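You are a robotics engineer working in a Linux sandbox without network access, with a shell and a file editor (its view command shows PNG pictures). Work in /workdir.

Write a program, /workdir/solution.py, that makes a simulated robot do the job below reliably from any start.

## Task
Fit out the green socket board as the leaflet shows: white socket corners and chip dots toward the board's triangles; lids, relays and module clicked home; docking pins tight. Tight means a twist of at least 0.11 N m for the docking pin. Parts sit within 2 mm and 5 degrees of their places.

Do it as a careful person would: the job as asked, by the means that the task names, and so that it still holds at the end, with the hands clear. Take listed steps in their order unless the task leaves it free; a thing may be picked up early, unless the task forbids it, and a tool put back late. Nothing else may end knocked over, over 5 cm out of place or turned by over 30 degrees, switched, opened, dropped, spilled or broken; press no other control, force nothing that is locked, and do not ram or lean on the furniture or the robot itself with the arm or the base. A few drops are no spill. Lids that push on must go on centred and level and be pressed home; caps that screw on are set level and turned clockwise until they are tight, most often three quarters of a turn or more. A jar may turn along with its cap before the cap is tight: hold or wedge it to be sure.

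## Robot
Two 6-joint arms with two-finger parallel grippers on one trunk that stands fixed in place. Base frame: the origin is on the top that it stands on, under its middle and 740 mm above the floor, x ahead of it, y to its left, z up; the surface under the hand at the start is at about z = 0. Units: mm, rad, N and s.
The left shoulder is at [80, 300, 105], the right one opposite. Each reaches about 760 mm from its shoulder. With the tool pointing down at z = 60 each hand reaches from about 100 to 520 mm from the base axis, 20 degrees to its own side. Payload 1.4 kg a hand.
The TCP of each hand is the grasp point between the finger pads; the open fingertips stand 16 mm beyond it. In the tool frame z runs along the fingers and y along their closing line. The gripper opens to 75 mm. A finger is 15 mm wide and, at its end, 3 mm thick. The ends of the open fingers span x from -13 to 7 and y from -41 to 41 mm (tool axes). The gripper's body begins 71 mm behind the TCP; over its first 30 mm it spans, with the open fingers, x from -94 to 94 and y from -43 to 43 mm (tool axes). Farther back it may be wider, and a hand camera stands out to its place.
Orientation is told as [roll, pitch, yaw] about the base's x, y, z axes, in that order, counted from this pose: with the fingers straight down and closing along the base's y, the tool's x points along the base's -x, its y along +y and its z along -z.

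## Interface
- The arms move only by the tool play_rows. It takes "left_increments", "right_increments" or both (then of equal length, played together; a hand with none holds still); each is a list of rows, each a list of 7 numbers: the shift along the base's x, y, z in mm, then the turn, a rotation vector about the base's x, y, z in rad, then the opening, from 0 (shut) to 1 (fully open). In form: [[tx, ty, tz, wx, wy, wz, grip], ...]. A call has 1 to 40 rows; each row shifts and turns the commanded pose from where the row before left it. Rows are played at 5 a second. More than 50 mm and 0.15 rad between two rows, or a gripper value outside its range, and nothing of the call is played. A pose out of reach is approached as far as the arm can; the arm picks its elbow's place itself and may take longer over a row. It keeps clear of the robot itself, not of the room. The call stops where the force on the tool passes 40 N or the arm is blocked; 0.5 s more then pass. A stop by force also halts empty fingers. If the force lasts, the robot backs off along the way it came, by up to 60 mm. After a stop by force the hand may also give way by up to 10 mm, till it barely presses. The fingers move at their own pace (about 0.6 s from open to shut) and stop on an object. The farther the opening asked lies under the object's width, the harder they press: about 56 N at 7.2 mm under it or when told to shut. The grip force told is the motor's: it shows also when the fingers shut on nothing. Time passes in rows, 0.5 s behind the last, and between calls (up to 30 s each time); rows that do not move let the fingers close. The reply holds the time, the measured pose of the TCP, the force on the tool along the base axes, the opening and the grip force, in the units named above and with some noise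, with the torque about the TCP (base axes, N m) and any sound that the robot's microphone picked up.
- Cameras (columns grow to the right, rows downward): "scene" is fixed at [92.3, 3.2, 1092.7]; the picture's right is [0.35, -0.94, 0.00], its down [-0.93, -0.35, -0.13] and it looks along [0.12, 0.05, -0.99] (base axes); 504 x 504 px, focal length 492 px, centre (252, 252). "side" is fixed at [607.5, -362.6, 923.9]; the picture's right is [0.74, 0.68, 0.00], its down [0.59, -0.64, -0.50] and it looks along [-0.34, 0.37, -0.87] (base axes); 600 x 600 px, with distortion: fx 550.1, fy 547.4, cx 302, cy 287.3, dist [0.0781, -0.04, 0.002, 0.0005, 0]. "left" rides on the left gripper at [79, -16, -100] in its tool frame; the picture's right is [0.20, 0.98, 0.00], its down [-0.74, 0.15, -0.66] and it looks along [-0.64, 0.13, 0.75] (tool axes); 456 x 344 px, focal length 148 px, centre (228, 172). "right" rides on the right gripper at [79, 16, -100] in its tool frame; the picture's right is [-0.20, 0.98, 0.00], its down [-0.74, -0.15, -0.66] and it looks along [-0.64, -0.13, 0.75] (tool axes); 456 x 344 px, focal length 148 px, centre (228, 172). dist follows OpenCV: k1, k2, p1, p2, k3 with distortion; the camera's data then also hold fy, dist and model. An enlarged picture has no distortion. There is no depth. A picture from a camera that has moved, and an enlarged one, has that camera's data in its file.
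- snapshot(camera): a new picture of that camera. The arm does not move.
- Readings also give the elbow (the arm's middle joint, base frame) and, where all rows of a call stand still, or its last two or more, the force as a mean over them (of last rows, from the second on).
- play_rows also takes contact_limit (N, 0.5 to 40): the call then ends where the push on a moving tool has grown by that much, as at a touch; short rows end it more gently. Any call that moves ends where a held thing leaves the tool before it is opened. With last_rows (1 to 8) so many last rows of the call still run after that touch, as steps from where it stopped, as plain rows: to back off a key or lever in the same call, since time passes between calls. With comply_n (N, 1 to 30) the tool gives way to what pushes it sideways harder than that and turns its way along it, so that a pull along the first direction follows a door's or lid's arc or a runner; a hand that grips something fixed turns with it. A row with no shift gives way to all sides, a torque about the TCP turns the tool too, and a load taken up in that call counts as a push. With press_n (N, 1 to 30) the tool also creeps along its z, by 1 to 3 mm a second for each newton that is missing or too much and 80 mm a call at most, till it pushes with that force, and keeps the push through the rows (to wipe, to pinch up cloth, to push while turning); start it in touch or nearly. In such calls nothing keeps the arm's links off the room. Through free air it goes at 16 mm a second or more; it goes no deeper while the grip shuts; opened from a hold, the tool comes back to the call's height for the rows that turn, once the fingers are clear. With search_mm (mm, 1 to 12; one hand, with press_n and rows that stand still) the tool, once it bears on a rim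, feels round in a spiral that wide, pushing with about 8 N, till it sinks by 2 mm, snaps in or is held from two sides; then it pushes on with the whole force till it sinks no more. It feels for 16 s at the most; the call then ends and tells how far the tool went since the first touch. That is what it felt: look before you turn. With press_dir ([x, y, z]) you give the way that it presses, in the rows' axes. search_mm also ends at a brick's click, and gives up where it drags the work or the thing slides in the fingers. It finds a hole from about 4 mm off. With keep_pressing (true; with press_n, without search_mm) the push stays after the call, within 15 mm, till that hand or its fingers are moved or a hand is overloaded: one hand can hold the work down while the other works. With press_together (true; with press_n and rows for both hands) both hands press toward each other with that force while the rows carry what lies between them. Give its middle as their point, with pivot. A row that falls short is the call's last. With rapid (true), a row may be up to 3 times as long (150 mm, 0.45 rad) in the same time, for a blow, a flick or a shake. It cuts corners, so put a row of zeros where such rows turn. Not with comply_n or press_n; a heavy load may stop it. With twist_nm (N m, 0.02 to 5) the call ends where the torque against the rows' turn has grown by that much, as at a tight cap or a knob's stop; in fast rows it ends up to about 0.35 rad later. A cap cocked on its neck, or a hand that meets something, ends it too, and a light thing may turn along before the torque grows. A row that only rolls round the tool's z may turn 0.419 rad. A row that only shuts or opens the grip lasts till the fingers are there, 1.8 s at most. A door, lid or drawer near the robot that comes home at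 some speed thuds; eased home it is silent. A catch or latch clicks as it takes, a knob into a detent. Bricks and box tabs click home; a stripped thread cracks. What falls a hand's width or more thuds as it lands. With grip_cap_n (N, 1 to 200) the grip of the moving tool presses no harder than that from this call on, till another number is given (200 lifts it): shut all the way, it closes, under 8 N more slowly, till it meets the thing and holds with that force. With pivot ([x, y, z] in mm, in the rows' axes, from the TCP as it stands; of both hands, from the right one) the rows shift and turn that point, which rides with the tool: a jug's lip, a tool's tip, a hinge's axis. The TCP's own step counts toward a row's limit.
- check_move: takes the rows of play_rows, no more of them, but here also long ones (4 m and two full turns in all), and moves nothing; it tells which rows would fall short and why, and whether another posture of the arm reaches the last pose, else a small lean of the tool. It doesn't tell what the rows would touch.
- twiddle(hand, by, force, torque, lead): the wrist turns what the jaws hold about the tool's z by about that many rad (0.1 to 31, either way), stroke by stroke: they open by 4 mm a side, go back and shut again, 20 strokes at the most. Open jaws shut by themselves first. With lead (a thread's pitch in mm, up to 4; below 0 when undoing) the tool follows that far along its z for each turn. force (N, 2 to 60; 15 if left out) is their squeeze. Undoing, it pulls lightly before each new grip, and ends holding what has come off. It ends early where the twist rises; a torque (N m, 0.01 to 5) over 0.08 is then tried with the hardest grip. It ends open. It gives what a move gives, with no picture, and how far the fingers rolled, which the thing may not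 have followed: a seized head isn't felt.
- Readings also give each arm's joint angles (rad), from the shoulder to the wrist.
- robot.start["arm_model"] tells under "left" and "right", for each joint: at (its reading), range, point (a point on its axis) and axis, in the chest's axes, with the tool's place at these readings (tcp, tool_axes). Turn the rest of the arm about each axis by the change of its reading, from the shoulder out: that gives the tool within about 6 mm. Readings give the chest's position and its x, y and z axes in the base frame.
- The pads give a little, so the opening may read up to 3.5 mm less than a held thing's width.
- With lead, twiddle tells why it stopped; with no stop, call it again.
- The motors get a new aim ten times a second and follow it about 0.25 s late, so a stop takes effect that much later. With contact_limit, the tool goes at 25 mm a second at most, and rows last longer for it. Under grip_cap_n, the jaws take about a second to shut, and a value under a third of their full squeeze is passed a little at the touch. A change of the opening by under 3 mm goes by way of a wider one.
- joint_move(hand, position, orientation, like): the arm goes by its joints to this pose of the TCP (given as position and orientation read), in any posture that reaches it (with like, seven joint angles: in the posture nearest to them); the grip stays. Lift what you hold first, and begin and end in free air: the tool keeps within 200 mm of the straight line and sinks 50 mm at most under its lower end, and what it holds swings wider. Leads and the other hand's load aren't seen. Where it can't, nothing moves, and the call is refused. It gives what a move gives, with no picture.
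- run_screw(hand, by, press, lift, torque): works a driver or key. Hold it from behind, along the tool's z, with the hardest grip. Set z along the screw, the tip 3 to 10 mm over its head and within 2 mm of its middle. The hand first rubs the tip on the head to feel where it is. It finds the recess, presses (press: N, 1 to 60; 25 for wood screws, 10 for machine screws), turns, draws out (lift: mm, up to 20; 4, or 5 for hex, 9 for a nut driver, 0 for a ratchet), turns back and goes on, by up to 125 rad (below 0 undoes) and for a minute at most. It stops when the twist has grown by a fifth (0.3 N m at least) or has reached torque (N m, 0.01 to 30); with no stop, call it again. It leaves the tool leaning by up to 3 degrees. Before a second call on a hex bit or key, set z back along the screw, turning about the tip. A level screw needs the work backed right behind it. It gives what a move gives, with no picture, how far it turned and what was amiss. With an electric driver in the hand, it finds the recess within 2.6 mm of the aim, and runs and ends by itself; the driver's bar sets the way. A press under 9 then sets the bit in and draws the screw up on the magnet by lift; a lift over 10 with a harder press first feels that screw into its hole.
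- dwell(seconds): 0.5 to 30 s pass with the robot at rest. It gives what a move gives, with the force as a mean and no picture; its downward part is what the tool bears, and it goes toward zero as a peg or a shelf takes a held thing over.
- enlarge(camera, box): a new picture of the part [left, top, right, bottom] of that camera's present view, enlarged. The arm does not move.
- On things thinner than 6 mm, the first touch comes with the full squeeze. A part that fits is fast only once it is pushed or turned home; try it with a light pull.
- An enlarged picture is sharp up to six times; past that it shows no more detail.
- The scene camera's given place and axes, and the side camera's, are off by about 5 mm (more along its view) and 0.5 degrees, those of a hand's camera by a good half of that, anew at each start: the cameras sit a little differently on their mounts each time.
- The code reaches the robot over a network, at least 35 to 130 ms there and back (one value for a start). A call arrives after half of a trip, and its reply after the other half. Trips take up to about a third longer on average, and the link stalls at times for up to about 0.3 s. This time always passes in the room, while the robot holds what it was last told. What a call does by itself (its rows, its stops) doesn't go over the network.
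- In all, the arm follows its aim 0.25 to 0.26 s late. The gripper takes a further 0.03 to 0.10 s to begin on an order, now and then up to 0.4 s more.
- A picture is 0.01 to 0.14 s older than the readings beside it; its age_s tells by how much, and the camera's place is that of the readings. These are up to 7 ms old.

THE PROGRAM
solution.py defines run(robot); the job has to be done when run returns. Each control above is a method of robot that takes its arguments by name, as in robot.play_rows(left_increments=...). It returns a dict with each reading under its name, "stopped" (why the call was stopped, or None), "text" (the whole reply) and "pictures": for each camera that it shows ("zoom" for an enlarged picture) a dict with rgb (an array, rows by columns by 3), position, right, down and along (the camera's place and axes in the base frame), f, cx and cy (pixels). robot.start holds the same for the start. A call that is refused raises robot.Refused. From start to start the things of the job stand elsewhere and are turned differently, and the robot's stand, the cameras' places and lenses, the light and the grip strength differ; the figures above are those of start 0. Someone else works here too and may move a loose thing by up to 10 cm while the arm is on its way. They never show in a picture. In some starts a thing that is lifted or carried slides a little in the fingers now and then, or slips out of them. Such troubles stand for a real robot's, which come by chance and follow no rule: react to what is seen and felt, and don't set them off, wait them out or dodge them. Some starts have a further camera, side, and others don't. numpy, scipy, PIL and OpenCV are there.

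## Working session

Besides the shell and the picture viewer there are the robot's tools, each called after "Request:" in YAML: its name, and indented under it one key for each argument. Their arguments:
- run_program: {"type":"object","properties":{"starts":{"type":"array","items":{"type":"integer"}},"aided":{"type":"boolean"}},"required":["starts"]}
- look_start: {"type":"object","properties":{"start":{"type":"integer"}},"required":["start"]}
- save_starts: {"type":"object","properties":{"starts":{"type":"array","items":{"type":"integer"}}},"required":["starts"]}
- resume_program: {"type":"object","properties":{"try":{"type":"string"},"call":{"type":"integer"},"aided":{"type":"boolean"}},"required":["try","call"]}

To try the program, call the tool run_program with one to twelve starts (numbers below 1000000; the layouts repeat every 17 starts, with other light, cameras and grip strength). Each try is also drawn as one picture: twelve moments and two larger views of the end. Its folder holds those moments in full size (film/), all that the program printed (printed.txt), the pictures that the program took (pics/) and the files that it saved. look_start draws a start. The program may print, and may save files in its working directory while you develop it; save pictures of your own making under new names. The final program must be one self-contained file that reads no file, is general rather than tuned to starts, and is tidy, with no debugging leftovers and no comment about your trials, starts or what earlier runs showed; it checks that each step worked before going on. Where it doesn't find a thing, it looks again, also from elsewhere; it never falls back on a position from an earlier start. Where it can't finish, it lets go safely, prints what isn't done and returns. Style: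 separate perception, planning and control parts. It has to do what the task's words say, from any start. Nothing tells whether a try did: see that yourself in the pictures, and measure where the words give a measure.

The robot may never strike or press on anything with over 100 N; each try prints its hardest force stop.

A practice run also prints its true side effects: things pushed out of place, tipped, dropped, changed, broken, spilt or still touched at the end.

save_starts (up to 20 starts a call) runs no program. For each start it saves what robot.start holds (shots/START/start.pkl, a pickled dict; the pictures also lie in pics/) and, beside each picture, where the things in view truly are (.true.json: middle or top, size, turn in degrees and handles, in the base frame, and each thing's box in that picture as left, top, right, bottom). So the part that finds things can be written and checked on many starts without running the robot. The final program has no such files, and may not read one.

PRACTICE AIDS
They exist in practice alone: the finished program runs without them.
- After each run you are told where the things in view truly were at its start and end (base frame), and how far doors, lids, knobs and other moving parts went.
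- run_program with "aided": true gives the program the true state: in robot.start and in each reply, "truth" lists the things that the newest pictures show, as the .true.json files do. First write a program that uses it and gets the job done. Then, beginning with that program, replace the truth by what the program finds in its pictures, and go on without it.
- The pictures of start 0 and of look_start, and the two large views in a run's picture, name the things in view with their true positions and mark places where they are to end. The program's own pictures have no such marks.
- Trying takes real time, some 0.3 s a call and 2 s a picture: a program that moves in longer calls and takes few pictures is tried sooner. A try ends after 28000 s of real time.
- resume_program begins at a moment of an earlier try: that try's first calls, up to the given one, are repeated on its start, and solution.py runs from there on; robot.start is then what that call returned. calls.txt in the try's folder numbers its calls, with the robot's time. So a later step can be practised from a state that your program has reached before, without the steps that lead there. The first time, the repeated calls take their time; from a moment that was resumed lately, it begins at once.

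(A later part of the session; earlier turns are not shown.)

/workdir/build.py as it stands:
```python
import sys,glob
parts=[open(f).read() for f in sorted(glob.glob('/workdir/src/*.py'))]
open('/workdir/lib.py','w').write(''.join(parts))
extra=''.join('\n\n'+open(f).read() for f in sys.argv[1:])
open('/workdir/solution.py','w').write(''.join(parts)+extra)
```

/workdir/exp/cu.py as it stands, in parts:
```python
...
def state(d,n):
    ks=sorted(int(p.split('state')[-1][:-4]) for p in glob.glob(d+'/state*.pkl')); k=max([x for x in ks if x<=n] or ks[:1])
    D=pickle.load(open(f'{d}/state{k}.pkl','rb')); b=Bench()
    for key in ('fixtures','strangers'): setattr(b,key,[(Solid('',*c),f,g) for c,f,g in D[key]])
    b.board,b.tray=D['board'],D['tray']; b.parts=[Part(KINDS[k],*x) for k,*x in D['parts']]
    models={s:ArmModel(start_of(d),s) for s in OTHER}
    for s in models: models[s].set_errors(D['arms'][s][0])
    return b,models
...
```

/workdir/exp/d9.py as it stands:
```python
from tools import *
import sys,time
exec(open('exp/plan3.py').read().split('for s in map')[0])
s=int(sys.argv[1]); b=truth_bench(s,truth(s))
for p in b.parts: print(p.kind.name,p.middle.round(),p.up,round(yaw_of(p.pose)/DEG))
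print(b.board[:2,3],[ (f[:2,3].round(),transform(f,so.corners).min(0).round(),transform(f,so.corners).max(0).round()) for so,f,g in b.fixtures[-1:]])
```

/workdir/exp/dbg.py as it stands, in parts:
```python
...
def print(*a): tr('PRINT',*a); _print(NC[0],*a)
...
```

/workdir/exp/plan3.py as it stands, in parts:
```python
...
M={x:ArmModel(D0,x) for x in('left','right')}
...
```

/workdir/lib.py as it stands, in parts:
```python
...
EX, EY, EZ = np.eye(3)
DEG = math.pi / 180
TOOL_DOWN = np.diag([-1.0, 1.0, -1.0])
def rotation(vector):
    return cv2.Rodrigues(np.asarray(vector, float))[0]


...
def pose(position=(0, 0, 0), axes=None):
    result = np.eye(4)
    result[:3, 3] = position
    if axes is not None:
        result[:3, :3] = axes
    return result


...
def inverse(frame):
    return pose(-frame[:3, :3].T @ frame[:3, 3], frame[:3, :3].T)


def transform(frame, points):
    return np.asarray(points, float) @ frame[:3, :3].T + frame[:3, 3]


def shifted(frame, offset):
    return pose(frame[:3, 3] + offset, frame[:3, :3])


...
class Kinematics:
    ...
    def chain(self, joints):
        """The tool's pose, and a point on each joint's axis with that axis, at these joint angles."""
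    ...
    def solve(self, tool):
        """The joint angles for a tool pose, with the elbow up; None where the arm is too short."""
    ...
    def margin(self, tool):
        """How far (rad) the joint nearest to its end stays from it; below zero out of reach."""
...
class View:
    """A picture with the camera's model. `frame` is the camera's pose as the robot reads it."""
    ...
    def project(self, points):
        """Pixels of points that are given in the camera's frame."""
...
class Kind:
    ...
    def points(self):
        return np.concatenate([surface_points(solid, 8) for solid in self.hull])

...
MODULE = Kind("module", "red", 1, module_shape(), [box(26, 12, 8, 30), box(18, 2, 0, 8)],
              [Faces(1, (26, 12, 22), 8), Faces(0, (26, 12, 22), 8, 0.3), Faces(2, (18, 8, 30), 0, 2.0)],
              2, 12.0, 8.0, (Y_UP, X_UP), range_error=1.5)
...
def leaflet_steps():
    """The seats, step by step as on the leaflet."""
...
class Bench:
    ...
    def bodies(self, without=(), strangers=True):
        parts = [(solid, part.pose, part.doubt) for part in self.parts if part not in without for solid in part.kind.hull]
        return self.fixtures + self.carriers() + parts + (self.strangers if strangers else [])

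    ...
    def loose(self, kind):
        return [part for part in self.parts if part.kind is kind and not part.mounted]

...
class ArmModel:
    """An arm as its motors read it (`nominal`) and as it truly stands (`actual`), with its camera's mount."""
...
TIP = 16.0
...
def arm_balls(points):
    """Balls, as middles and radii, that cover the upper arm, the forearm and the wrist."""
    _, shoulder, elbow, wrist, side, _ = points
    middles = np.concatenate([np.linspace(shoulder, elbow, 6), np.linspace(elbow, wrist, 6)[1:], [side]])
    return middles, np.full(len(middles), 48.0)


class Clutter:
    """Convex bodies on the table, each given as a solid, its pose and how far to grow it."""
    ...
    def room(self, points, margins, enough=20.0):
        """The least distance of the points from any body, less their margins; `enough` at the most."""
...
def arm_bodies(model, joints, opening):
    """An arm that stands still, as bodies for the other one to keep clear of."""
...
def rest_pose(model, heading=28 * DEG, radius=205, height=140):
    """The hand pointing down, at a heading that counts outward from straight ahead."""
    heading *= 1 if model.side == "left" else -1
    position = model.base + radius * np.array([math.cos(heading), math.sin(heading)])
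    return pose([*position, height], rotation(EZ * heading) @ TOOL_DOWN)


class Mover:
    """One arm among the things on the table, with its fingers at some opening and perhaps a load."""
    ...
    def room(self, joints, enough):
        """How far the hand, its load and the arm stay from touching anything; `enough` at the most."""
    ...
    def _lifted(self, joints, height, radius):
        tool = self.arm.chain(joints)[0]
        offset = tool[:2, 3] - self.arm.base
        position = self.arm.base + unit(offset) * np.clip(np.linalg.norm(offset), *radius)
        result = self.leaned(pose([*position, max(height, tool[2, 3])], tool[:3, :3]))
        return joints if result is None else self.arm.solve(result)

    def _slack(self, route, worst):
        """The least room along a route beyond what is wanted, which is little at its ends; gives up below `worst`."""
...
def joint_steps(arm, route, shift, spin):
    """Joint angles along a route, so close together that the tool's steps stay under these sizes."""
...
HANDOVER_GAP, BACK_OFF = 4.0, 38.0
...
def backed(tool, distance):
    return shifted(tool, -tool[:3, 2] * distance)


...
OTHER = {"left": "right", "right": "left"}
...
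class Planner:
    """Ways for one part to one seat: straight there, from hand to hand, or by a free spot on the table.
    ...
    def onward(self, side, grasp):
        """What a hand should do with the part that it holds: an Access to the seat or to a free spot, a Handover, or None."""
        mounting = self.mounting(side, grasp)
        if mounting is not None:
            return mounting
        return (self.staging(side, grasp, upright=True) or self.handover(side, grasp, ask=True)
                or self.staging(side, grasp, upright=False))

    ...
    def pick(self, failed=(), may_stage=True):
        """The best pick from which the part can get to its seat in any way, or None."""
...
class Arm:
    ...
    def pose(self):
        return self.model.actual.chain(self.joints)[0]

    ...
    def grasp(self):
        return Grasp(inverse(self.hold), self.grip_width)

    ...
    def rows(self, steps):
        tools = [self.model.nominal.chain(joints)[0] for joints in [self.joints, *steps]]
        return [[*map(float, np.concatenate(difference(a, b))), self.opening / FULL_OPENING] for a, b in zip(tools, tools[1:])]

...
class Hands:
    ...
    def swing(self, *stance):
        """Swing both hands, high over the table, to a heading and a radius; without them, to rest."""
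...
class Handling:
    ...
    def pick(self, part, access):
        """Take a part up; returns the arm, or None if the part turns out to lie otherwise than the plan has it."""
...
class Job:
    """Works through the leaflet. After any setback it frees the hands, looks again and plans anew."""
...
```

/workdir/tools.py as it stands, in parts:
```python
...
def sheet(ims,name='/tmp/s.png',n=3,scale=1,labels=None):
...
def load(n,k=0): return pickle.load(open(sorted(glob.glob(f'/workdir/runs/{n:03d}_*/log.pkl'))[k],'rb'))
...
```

```bash
cd /workdir && sed -n 946,956p runs/030_start23/calls.txt | tr '\n' ';'; echo; sed -n 1112,1123p runs/030_start28/calls.txt | tr '\n' ';'; echo; cat > exp/r23.py <<'E'
exec(open('exp/cu.py').read())
import sys
d,n=sys.argv[1],int(sys.argv[2]); b,M=state(d,n)
part=b.loose(MODULE)[0]; seat=leaflet_steps()[7][0]
P=Planner(b,M,lambda t:True,part,seat); a=P.pick(); b.parts.remove(part); H=Planner(b,M,lambda t:True,part,seat,0.8).onward(a.side,a.grasp); print(a.side,H.place.round(2))
m=M[OTHER[a.side]]; o=M[a.side]; bodies=b.bodies()+arm_bodies(o,o.actual.solve(H.place@a.grasp.tool),a.grasp.width)+[(so,H.place,1.) for so in MODULE.hull]
goal=backed(H.place@H.grasp.tool,BACK_OFF); print(goal.round(2))
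mv=Mover(m,Clutter(bodies),H.grasp.width+8); q0=m.actual.solve(rest_pose(m)); end=m.actual.solve(goal); print(q0.round(2),end.round(2))
def who(q):
    tool,ax,_=m.actual.chain(q); pts=transform(tool,mv.points); mid,rad=arm_balls(ax)
    w=min(((min(Clutter([bd]).room(pts,mv.margins,30),99),'hand',k) for k,bd in enumerate(bodies))); w2=min(((Clutter([bd]).room(mid[4:],rad[4:],30),'arm',k) for k,bd in enumerate(bodies))); w=min(w,w2); bd=bodies[w[2]]
    return round(w[0],1),w[1],transform(bd[1],bd[0].corners.mean(0)).round(),np.ptp(bd[0].corners,axis=0).round(),'tcp',tool[:3,3].round()
print(who(end))
for heading,radius,height in itertools.product((None,),((0,999),(190,400),(230,300)),(90,145)):
    middle=[mv._lifted(j,height,radius) for j in (q0,end)]; route=[q0,mv._lifted(q0,height,(0,999)),*middle,mv._lifted(end,height,(0,999)),end]
    st=joint_steps(m.actual,route,14.,.1); r=[mv.room(q,20) for q in st]; print(radius,height,'%.1f'%mv._slack(route,-99),who(st[int(np.argmin(r))]))
E
./py exp/r23.py runs/030_start23 936; ./py exp/r23.py runs/030_start28 1102
```

```text
946 1090.3 s play_rows;947 1091.3 s play_rows;948 1091.3 s enlarge;949 1092.3 s check_move;950 1092.4 s check_move;951 1095.4 s play_rows;952 1095.5 s enlarge;953 1096.3 s play_rows;954 1097.7 s play_rows;955 1098.0 s check_move;956 1103.0 s play_rows;
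1112 1380.4 s play_rows;1113 1381.5 s play_rows;1114 1381.7 s enlarge;1115 1382.8 s check_move;1116 1382.9 s check_move;1117 1389.6 s play_rows;1118 1389.8 s enlarge;1119 1390.7 s play_rows;1120 1391.6 s play_rows;1121 1392.5 s play_rows;1122 1393.7 s play_rows;1123 1394.0 s check_move;
right [[ -0.62   0.51  -0.59 228.92]
 [ -0.74  -0.62   0.26  -3.88]
 [ -0.23   0.6    0.76 123.58]
 [  0.     0.     0.     1.  ]]
[[ 8.1000e-01  5.1000e-01  2.9000e-01  1.9979e+02]
 [ 5.7000e-01 -6.2000e-01 -5.4000e-01  3.0160e+01]
 [-1.0000e-01  6.0000e-01 -7.9000e-01  1.8262e+02]
 [ 0.0000e+00  0.0000e+00  0.0000e+00  1.0000e+00]]
[-0.45 -0.07  1.84  1.43  1.57  0.07] [ 1.28 -0.37  2.06  0.83  1.69 -1.22]
(np.float64(-3.4), 'hand', array([208., -14., 282.]), array([36., 36., 36.]), 'tcp', array([200.,  30., 183.]))
(0, 999) 90 -25.3 (np.float64(-14.7), 'hand', array([208., -14., 282.]), array([36., 36., 36.]), 'tcp', array([238.,  66., 172.]))
(0, 999) 145 -25.7 (np.float64(-15.1), 'hand', array([208., -14., 282.]), array([36., 36., 36.]), 'tcp', array([238.,  66., 173.]))
(190, 400) 90 -25.3 (np.float64(-14.7), 'hand', array([208., -14., 282.]), array([36., 36., 36.]), 'tcp', array([238.,  66., 172.]))
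(190, 400) 145 -25.7 (np.float64(-15.1), 'hand', array([208., -14., 282.]), array([36., 36., 36.]), 'tcp', array([238.,  66., 173.]))
(230, 300) 90 -26.7 (np.float64(-14.7), 'hand', array([208., -14., 282.]), array([36., 36., 36.]), 'tcp', array([237.,  68., 173.]))
(230, 300) 145 -27.1 (np.float64(-15.1), 'hand', array([208., -14., 282.]), array([36., 36., 36.]), 'tcp', array([237.,  68., 173.]))
right [[-9.9000e-01 -0.0000e+00  1.1000e-01  2.1840e+02]
 [ 9.0000e-02 -6.0000e-01  7.9000e-01 -1.1900e+01]
 [ 6.0000e-02  8.0000e-01  6.0000e-01  1.2601e+02]
 [ 0.0000e+00  0.0000e+00  0.0000e+00  1.0000e+00]]
[[-1.0000e+00  0.0000e+00  3.0000e-02  2.1661e+02]
 [-2.0000e-02  6.0000e-01 -8.0000e-01  4.7850e+01]
 [-2.0000e-02 -8.0000e-01 -6.0000e-01  1.7110e+02]
 [ 0.0000e+00  0.0000e+00  0.0000e+00  1.0000e+00]]
[-0.43 -0.09  1.84  1.37  1.59  0.12] [ 0.58 -0.3   2.2   0.56  0.86  0.91]
(np.float64(18.0), 'hand', array([205.,  -2., 140.]), array([26.,  5., 14.]), 'tcp', array([217.,  48., 171.]))
(0, 999) 90 0.0 (np.float64(18.0), 'hand', array([205.,  -2., 140.]), array([26.,  5., 14.]), 'tcp', array([217.,  48., 171.]))
(0, 999) 145 0.0 (np.float64(15.4), 'hand', array([317., 541., 125.]), array([ 61.,  52., 250.]), 'tcp', array([241., 396., 145.]))
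(190, 400) 90 0.0 (np.float64(18.0), 'hand', array([205.,  -2., 140.]), array([26.,  5., 14.]), 'tcp', array([217.,  48., 171.]))
(190, 400) 145 0.0 (np.float64(15.4), 'hand', array([317., 541., 125.]), array([ 61.,  52., 250.]), 'tcp', array([241., 396., 145.]))
(230, 300) 90 -1.4 (np.float64(3.7), 'hand', array([317., 541., 125.]), array([ 61.,  52., 250.]), 'tcp', array([263., 408., 140.]))
(230, 300) 145 -2.7 (np.float64(3.7), 'hand', array([317., 541., 125.]), array([ 61.,  52., 250.]), 'tcp', array([263., 408., 145.]))
```

```bash
cd /workdir && ./py exp/d9.py 8 | grep relay; cat > /tmp/v.py <<'E'
from tools import *
D=pickle.load(open('shots/8/start.pkl','rb')); M=ArmModel(D,'right'); print(M.base,M.nominal.limits.round(2),M.nominal.points.round())
ims=[]
for s in (8,25,42,59):
    D=pickle.load(open(f'shots/{s}/start.pkl','rb'))
    for c in ('scene','side'):
        if c in D['pictures']:
            v=View(D['pictures'][c]); u=v.project(transform(inverse(v.frame),np.array([124,-335,8.]))).astype(int); im=np.pad(v.rgb,((60,60),(60,60),(0,0)))
            ims.append(cv2.resize(im[u[1]:u[1]+120,u[0]:u[0]+120],(300,300),interpolation=cv2.INTER_CUBIC))
sheet(ims,n=4)
E
./py /tmp/v.py; cat exp/k3.py | head -40
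```

```text
orange relay [ 255. -200.   16.] (0, 0, 1) -12
black relay [ 217. -188.   16.] (0, 0, 1) -88
orange relay [ 491. -367.   16.] (0, 0, 1) 44
black relay [ 124. -335.    8.] (0, 1, 0) 93
[  60. -300.] [[-2.58  3.02]
 [-1.54  2.06]
 [ 0.03  3.05]
 [-1.54  1.54]
 [ 0.03  3.11]
 [-2.06  2.06]] [[  60. -300.   64.]
 [  74. -314.  105.]
 [  89. -328.  368.]
 [ 268. -505.  371.]
 [ 296. -533.  297.]
 [ 268. -506.  262.]]
def run(robot):
    job=Job(robot); H=job.hands; H.swing(Hands.OUTWARD)
    arm=H.arms['left']; M=arm.model
    def ask(poses):
        offset=poses[0][:2,3]-M.base; heading=math.atan2(offset[1],offset[0])
        via=H.rest_pose(arm,np.clip(heading,-45*DEG,45*DEG),240)
        route=[arm.joints]+[M.actual.solve(t) for t in (via,*poses)]
        steps=joint_steps(M.nominal,route,110.0,0.45)
        r=robot.check_move(left_increments=arm.rows(steps)); return len(steps),r
    for kind,place in ((LID,flat_pose(131,172,0,40*DEG)),(SINK,flat_pose(47,154,0,-43*DEG))):
        n=0
        for g in grasps_of(kind):
            lean=math.degrees(math.acos(min(1,-g.tool[2,2])))
            if round(lean) not in (0,24,48): continue
            for P in alike(kind,place):
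                T=P@g.tool
                if M.actual.margin(T)<0.05: continue
                k,r=ask([shifted(T,EZ*40),T]); n+=1
                if n<3: print(r)
                rad=unit(T[:2,3]-M.base); c=transform(T,M.actual.centre_in_tool)
                print(kind.name,'lean %.0f in %.2f'%(lean,-T[:2,2]@rad),'q',M.actual.solve(T).round(2),'rw %.0f'%np.linalg.norm(c[:2]-M.base),k,{a:b for a,b in r.items() if 'short' in a})
```

View /tmp/s.png

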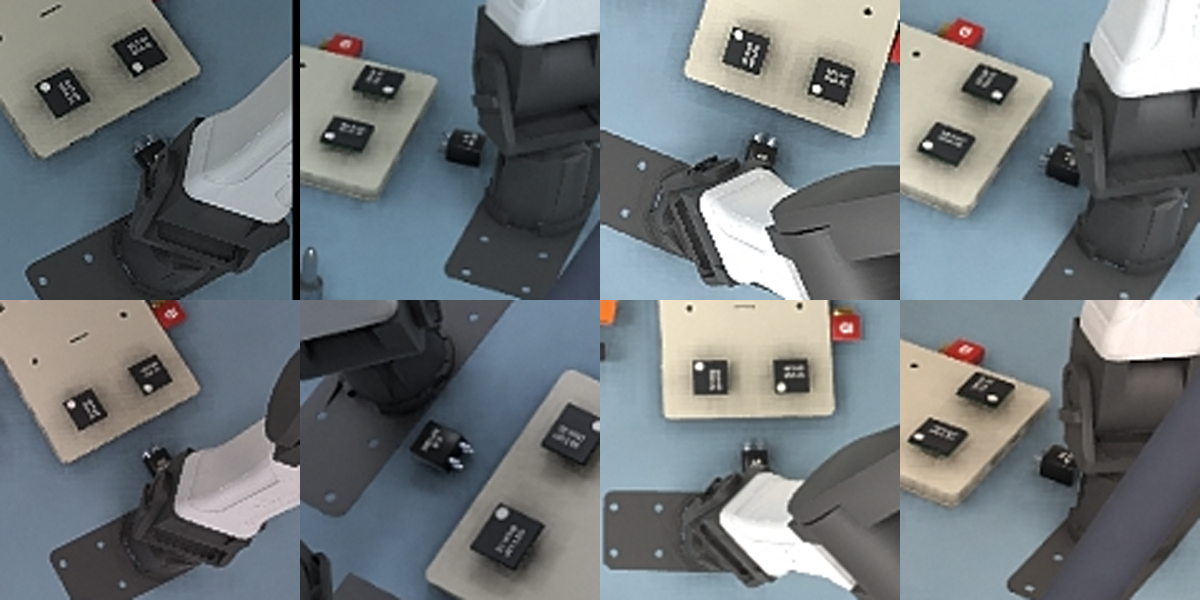

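```bash
cd /workdir && cat > exp/k4.py <<'E'
import re
def run(robot):
    job=Job(robot); H=job.hands; H.swing()
    arm=H.arms['right']; M=arm.model; n=0
    for beta in (-25,0,25):
      print('bank',beta)
      for psi in (20,0,-15,-30,-45):
        row=[]
        for lam in (10,20,30,40,50,60):
            R=rotation(EZ*psi*DEG)@rotation(EX*beta*DEG)@rotation(EY*lam*DEG)@TOOL_DOWN
            xs=np.arange(185,108,-2.5); tools=[pose(np.array([x,-335,8])-R[:,2]*TIP,R) for x in xs]
            qs=[M.actual.solve(t) if M.actual.margin(t)>0.02 else None for t in tools]
            k=next((i for i,q in enumerate(qs) if q is None),len(qs))
            if k<2: row.append('  ik '); continue
            pre=joint_steps(M.nominal,[arm.joints,M.actual.solve(shifted(tools[0],EZ*60)) if M.actual.solve(shifted(tools[0],EZ*60)) is not None else qs[0],qs[0]],140.0,0.6)
            r=robot.check_move(right_increments=arm.rows(pre+qs[1:k])[:40]); s=r.get('right hand would fall short')
            if s and n<3: n+=1; print(s)
            if not s: row.append('%4.0fj'%xs[min(k,41-len(pre))-1]); continue
            first=int(re.search(r'\d+',str(s)).group()); i=first-len(pre)
            row.append('%4.0f '%xs[i-1] if i>0 else ' no  ')
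        print('psi %4d'%psi,*row)
E
python3 build.py exp/k4.py
```

```text
(no output)
```

Request:
run_program:
  starts: [8]

```text
start 8: the program ran to its end; ended at 9 s after 82 calls; force stops 0; side effects: none; picture: runs/031_start8/film.png
truly, at the start (base frame, mm): test socket middle [218.0, -96.0, 8.0], turned -9.0 degrees; set-up chip middle [196.0, -294.0, 23.0], turned -178.0 degrees; heat sink middle [494.0, -215.0, 14.0], turned 156.0 degrees; test socket middle [478.0, 234.0, 8.0], turned 172.0 degrees; set-up chip middle [198.0, -366.0, 23.0], turned -88.0 degrees; heat sink middle [66.0, 76.0, 14.0], turned -22.0 degrees; socket lid middle [418.0, 89.0, 9.0], turned 18.0 degrees; docking pin middle [161.0, -127.0, 26.0], turned -175.0 degrees; socket lid middle [351.0, 203.0, 9.0], turned -93.0 degrees; docking pin middle [475.0, -298.0, 26.0], turned 179.0 degrees; plug-in relay middle [255.0, -200.0, 16.0], turned -12.0 degrees; plug-in relay middle [217.0, -188.0, 16.0], turned -88.0 degrees; plug-in relay middle [491.0, -367.0, 16.0], turned 44.0 degrees; plug-in relay middle [124.0, -335.0, 8.0], turned 93.0 degrees; memory module middle [248.0, -419.0, 6.0], turned -90.0 degrees; thumb nut middle [381.0, 345.0, 17.0], turned -90.0 degrees
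truly, at the end (base frame, mm): test socket middle [218.0, -96.0, 8.0], turned -9.0 degrees; set-up chip middle [196.0, -294.0, 23.0], turned -178.0 degrees; heat sink middle [494.0, -215.0, 14.0], turned 156.0 degrees; test socket middle [478.0, 234.0, 8.0], turned 172.0 degrees; set-up chip middle [198.0, -366.0, 23.0], turned -88.0 degrees; heat sink middle [66.0, 76.0, 14.0], turned -22.0 degrees; socket lid middle [418.0, 89.0, 9.0], turned 18.0 degrees; docking pin middle [161.0, -127.0, 26.0], turned -175.0 degrees; socket lid middle [351.0, 203.0, 9.0], turned -93.0 degrees; docking pin middle [475.0, -298.0, 26.0], turned 179.0 degrees; plug-in relay middle [255.0, -200.0, 16.0], turned -12.0 degrees; plug-in relay middle [217.0, -188.0, 16.0], turned -88.0 degrees; plug-in relay middle [491.0, -367.0, 16.0], turned 44.0 degrees; plug-in relay middle [124.0, -335.0, 8.0], turned 93.0 degrees; memory module middle [248.0, -419.0, 6.0], turned -90.0 degrees; suction cup middle [329.0, 387.0, 21.0], turned -90.0 degrees
bank -25
row 2, 3, 4, 5, 6, 7, 8, 9, 10, 11, 12, 13, 14, 15, 16, 17, 18, 19, 20, 21, 22, 23, 24, 25, 26, 27, 28, 29, 30, 31, 32, 33 (row 2: the arm would meet the robot's body; short by 8.0 mm and 0.087 rad; no clear posture reaches the last pose from here)
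row 3, 4, 5, 6, 7, 8, 9, 10, 11, 12, 13, 14, 15, 16, 17, 18, 19, 20, 21, 22, 23, 24, 25, 26, 27, 28, 29, 30, 31, 32, 33 (row 3: the arm would meet the robot's body; short by 47.0 mm and 0.0 rad; no clear posture reaches the last pose from here)
row 7, 8, 9, 10, 11, 12, 13, 14, 15, 16, 17, 18, 19, 20, 21, 22, 23, 24, 25, 26, 27, 28, 29, 30, 31, 32, 33 (row 7: the arm would meet the robot's body; short by 5.0 mm and 0.0 rad; no clear posture reaches the last pose from here; it does with the tool turned by [-0.436, 0.279, 0.017] rad about the base axes)
psi   20  no    no    178   150   no    no  
psi    0  no    162   140   118   no     ik 
psi  -15  152   128   115   no    no     ik 
psi  -30  125   122   120   no    no     ik 
psi  -45  128   128   128   no    no     ik 
bank 0
psi   20  no    175   158   140   no    no  
psi    0  no    178   152   132   no    no  
psi  -15  no    172   150   130   no     ik 
psi  -30  172   158   140   122   no    no  
psi  -45  148   140   130   125   no    no  
bank 25
psi   20  130   120   115   no    no     ik 
psi    0  118   110j  110j  no    no     ik 
psi  -15  no    152   122   no    no     ik 
psi  -30  no    180   142   no    no     ik 
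psi  -45  no    no    168   130   no    no
```

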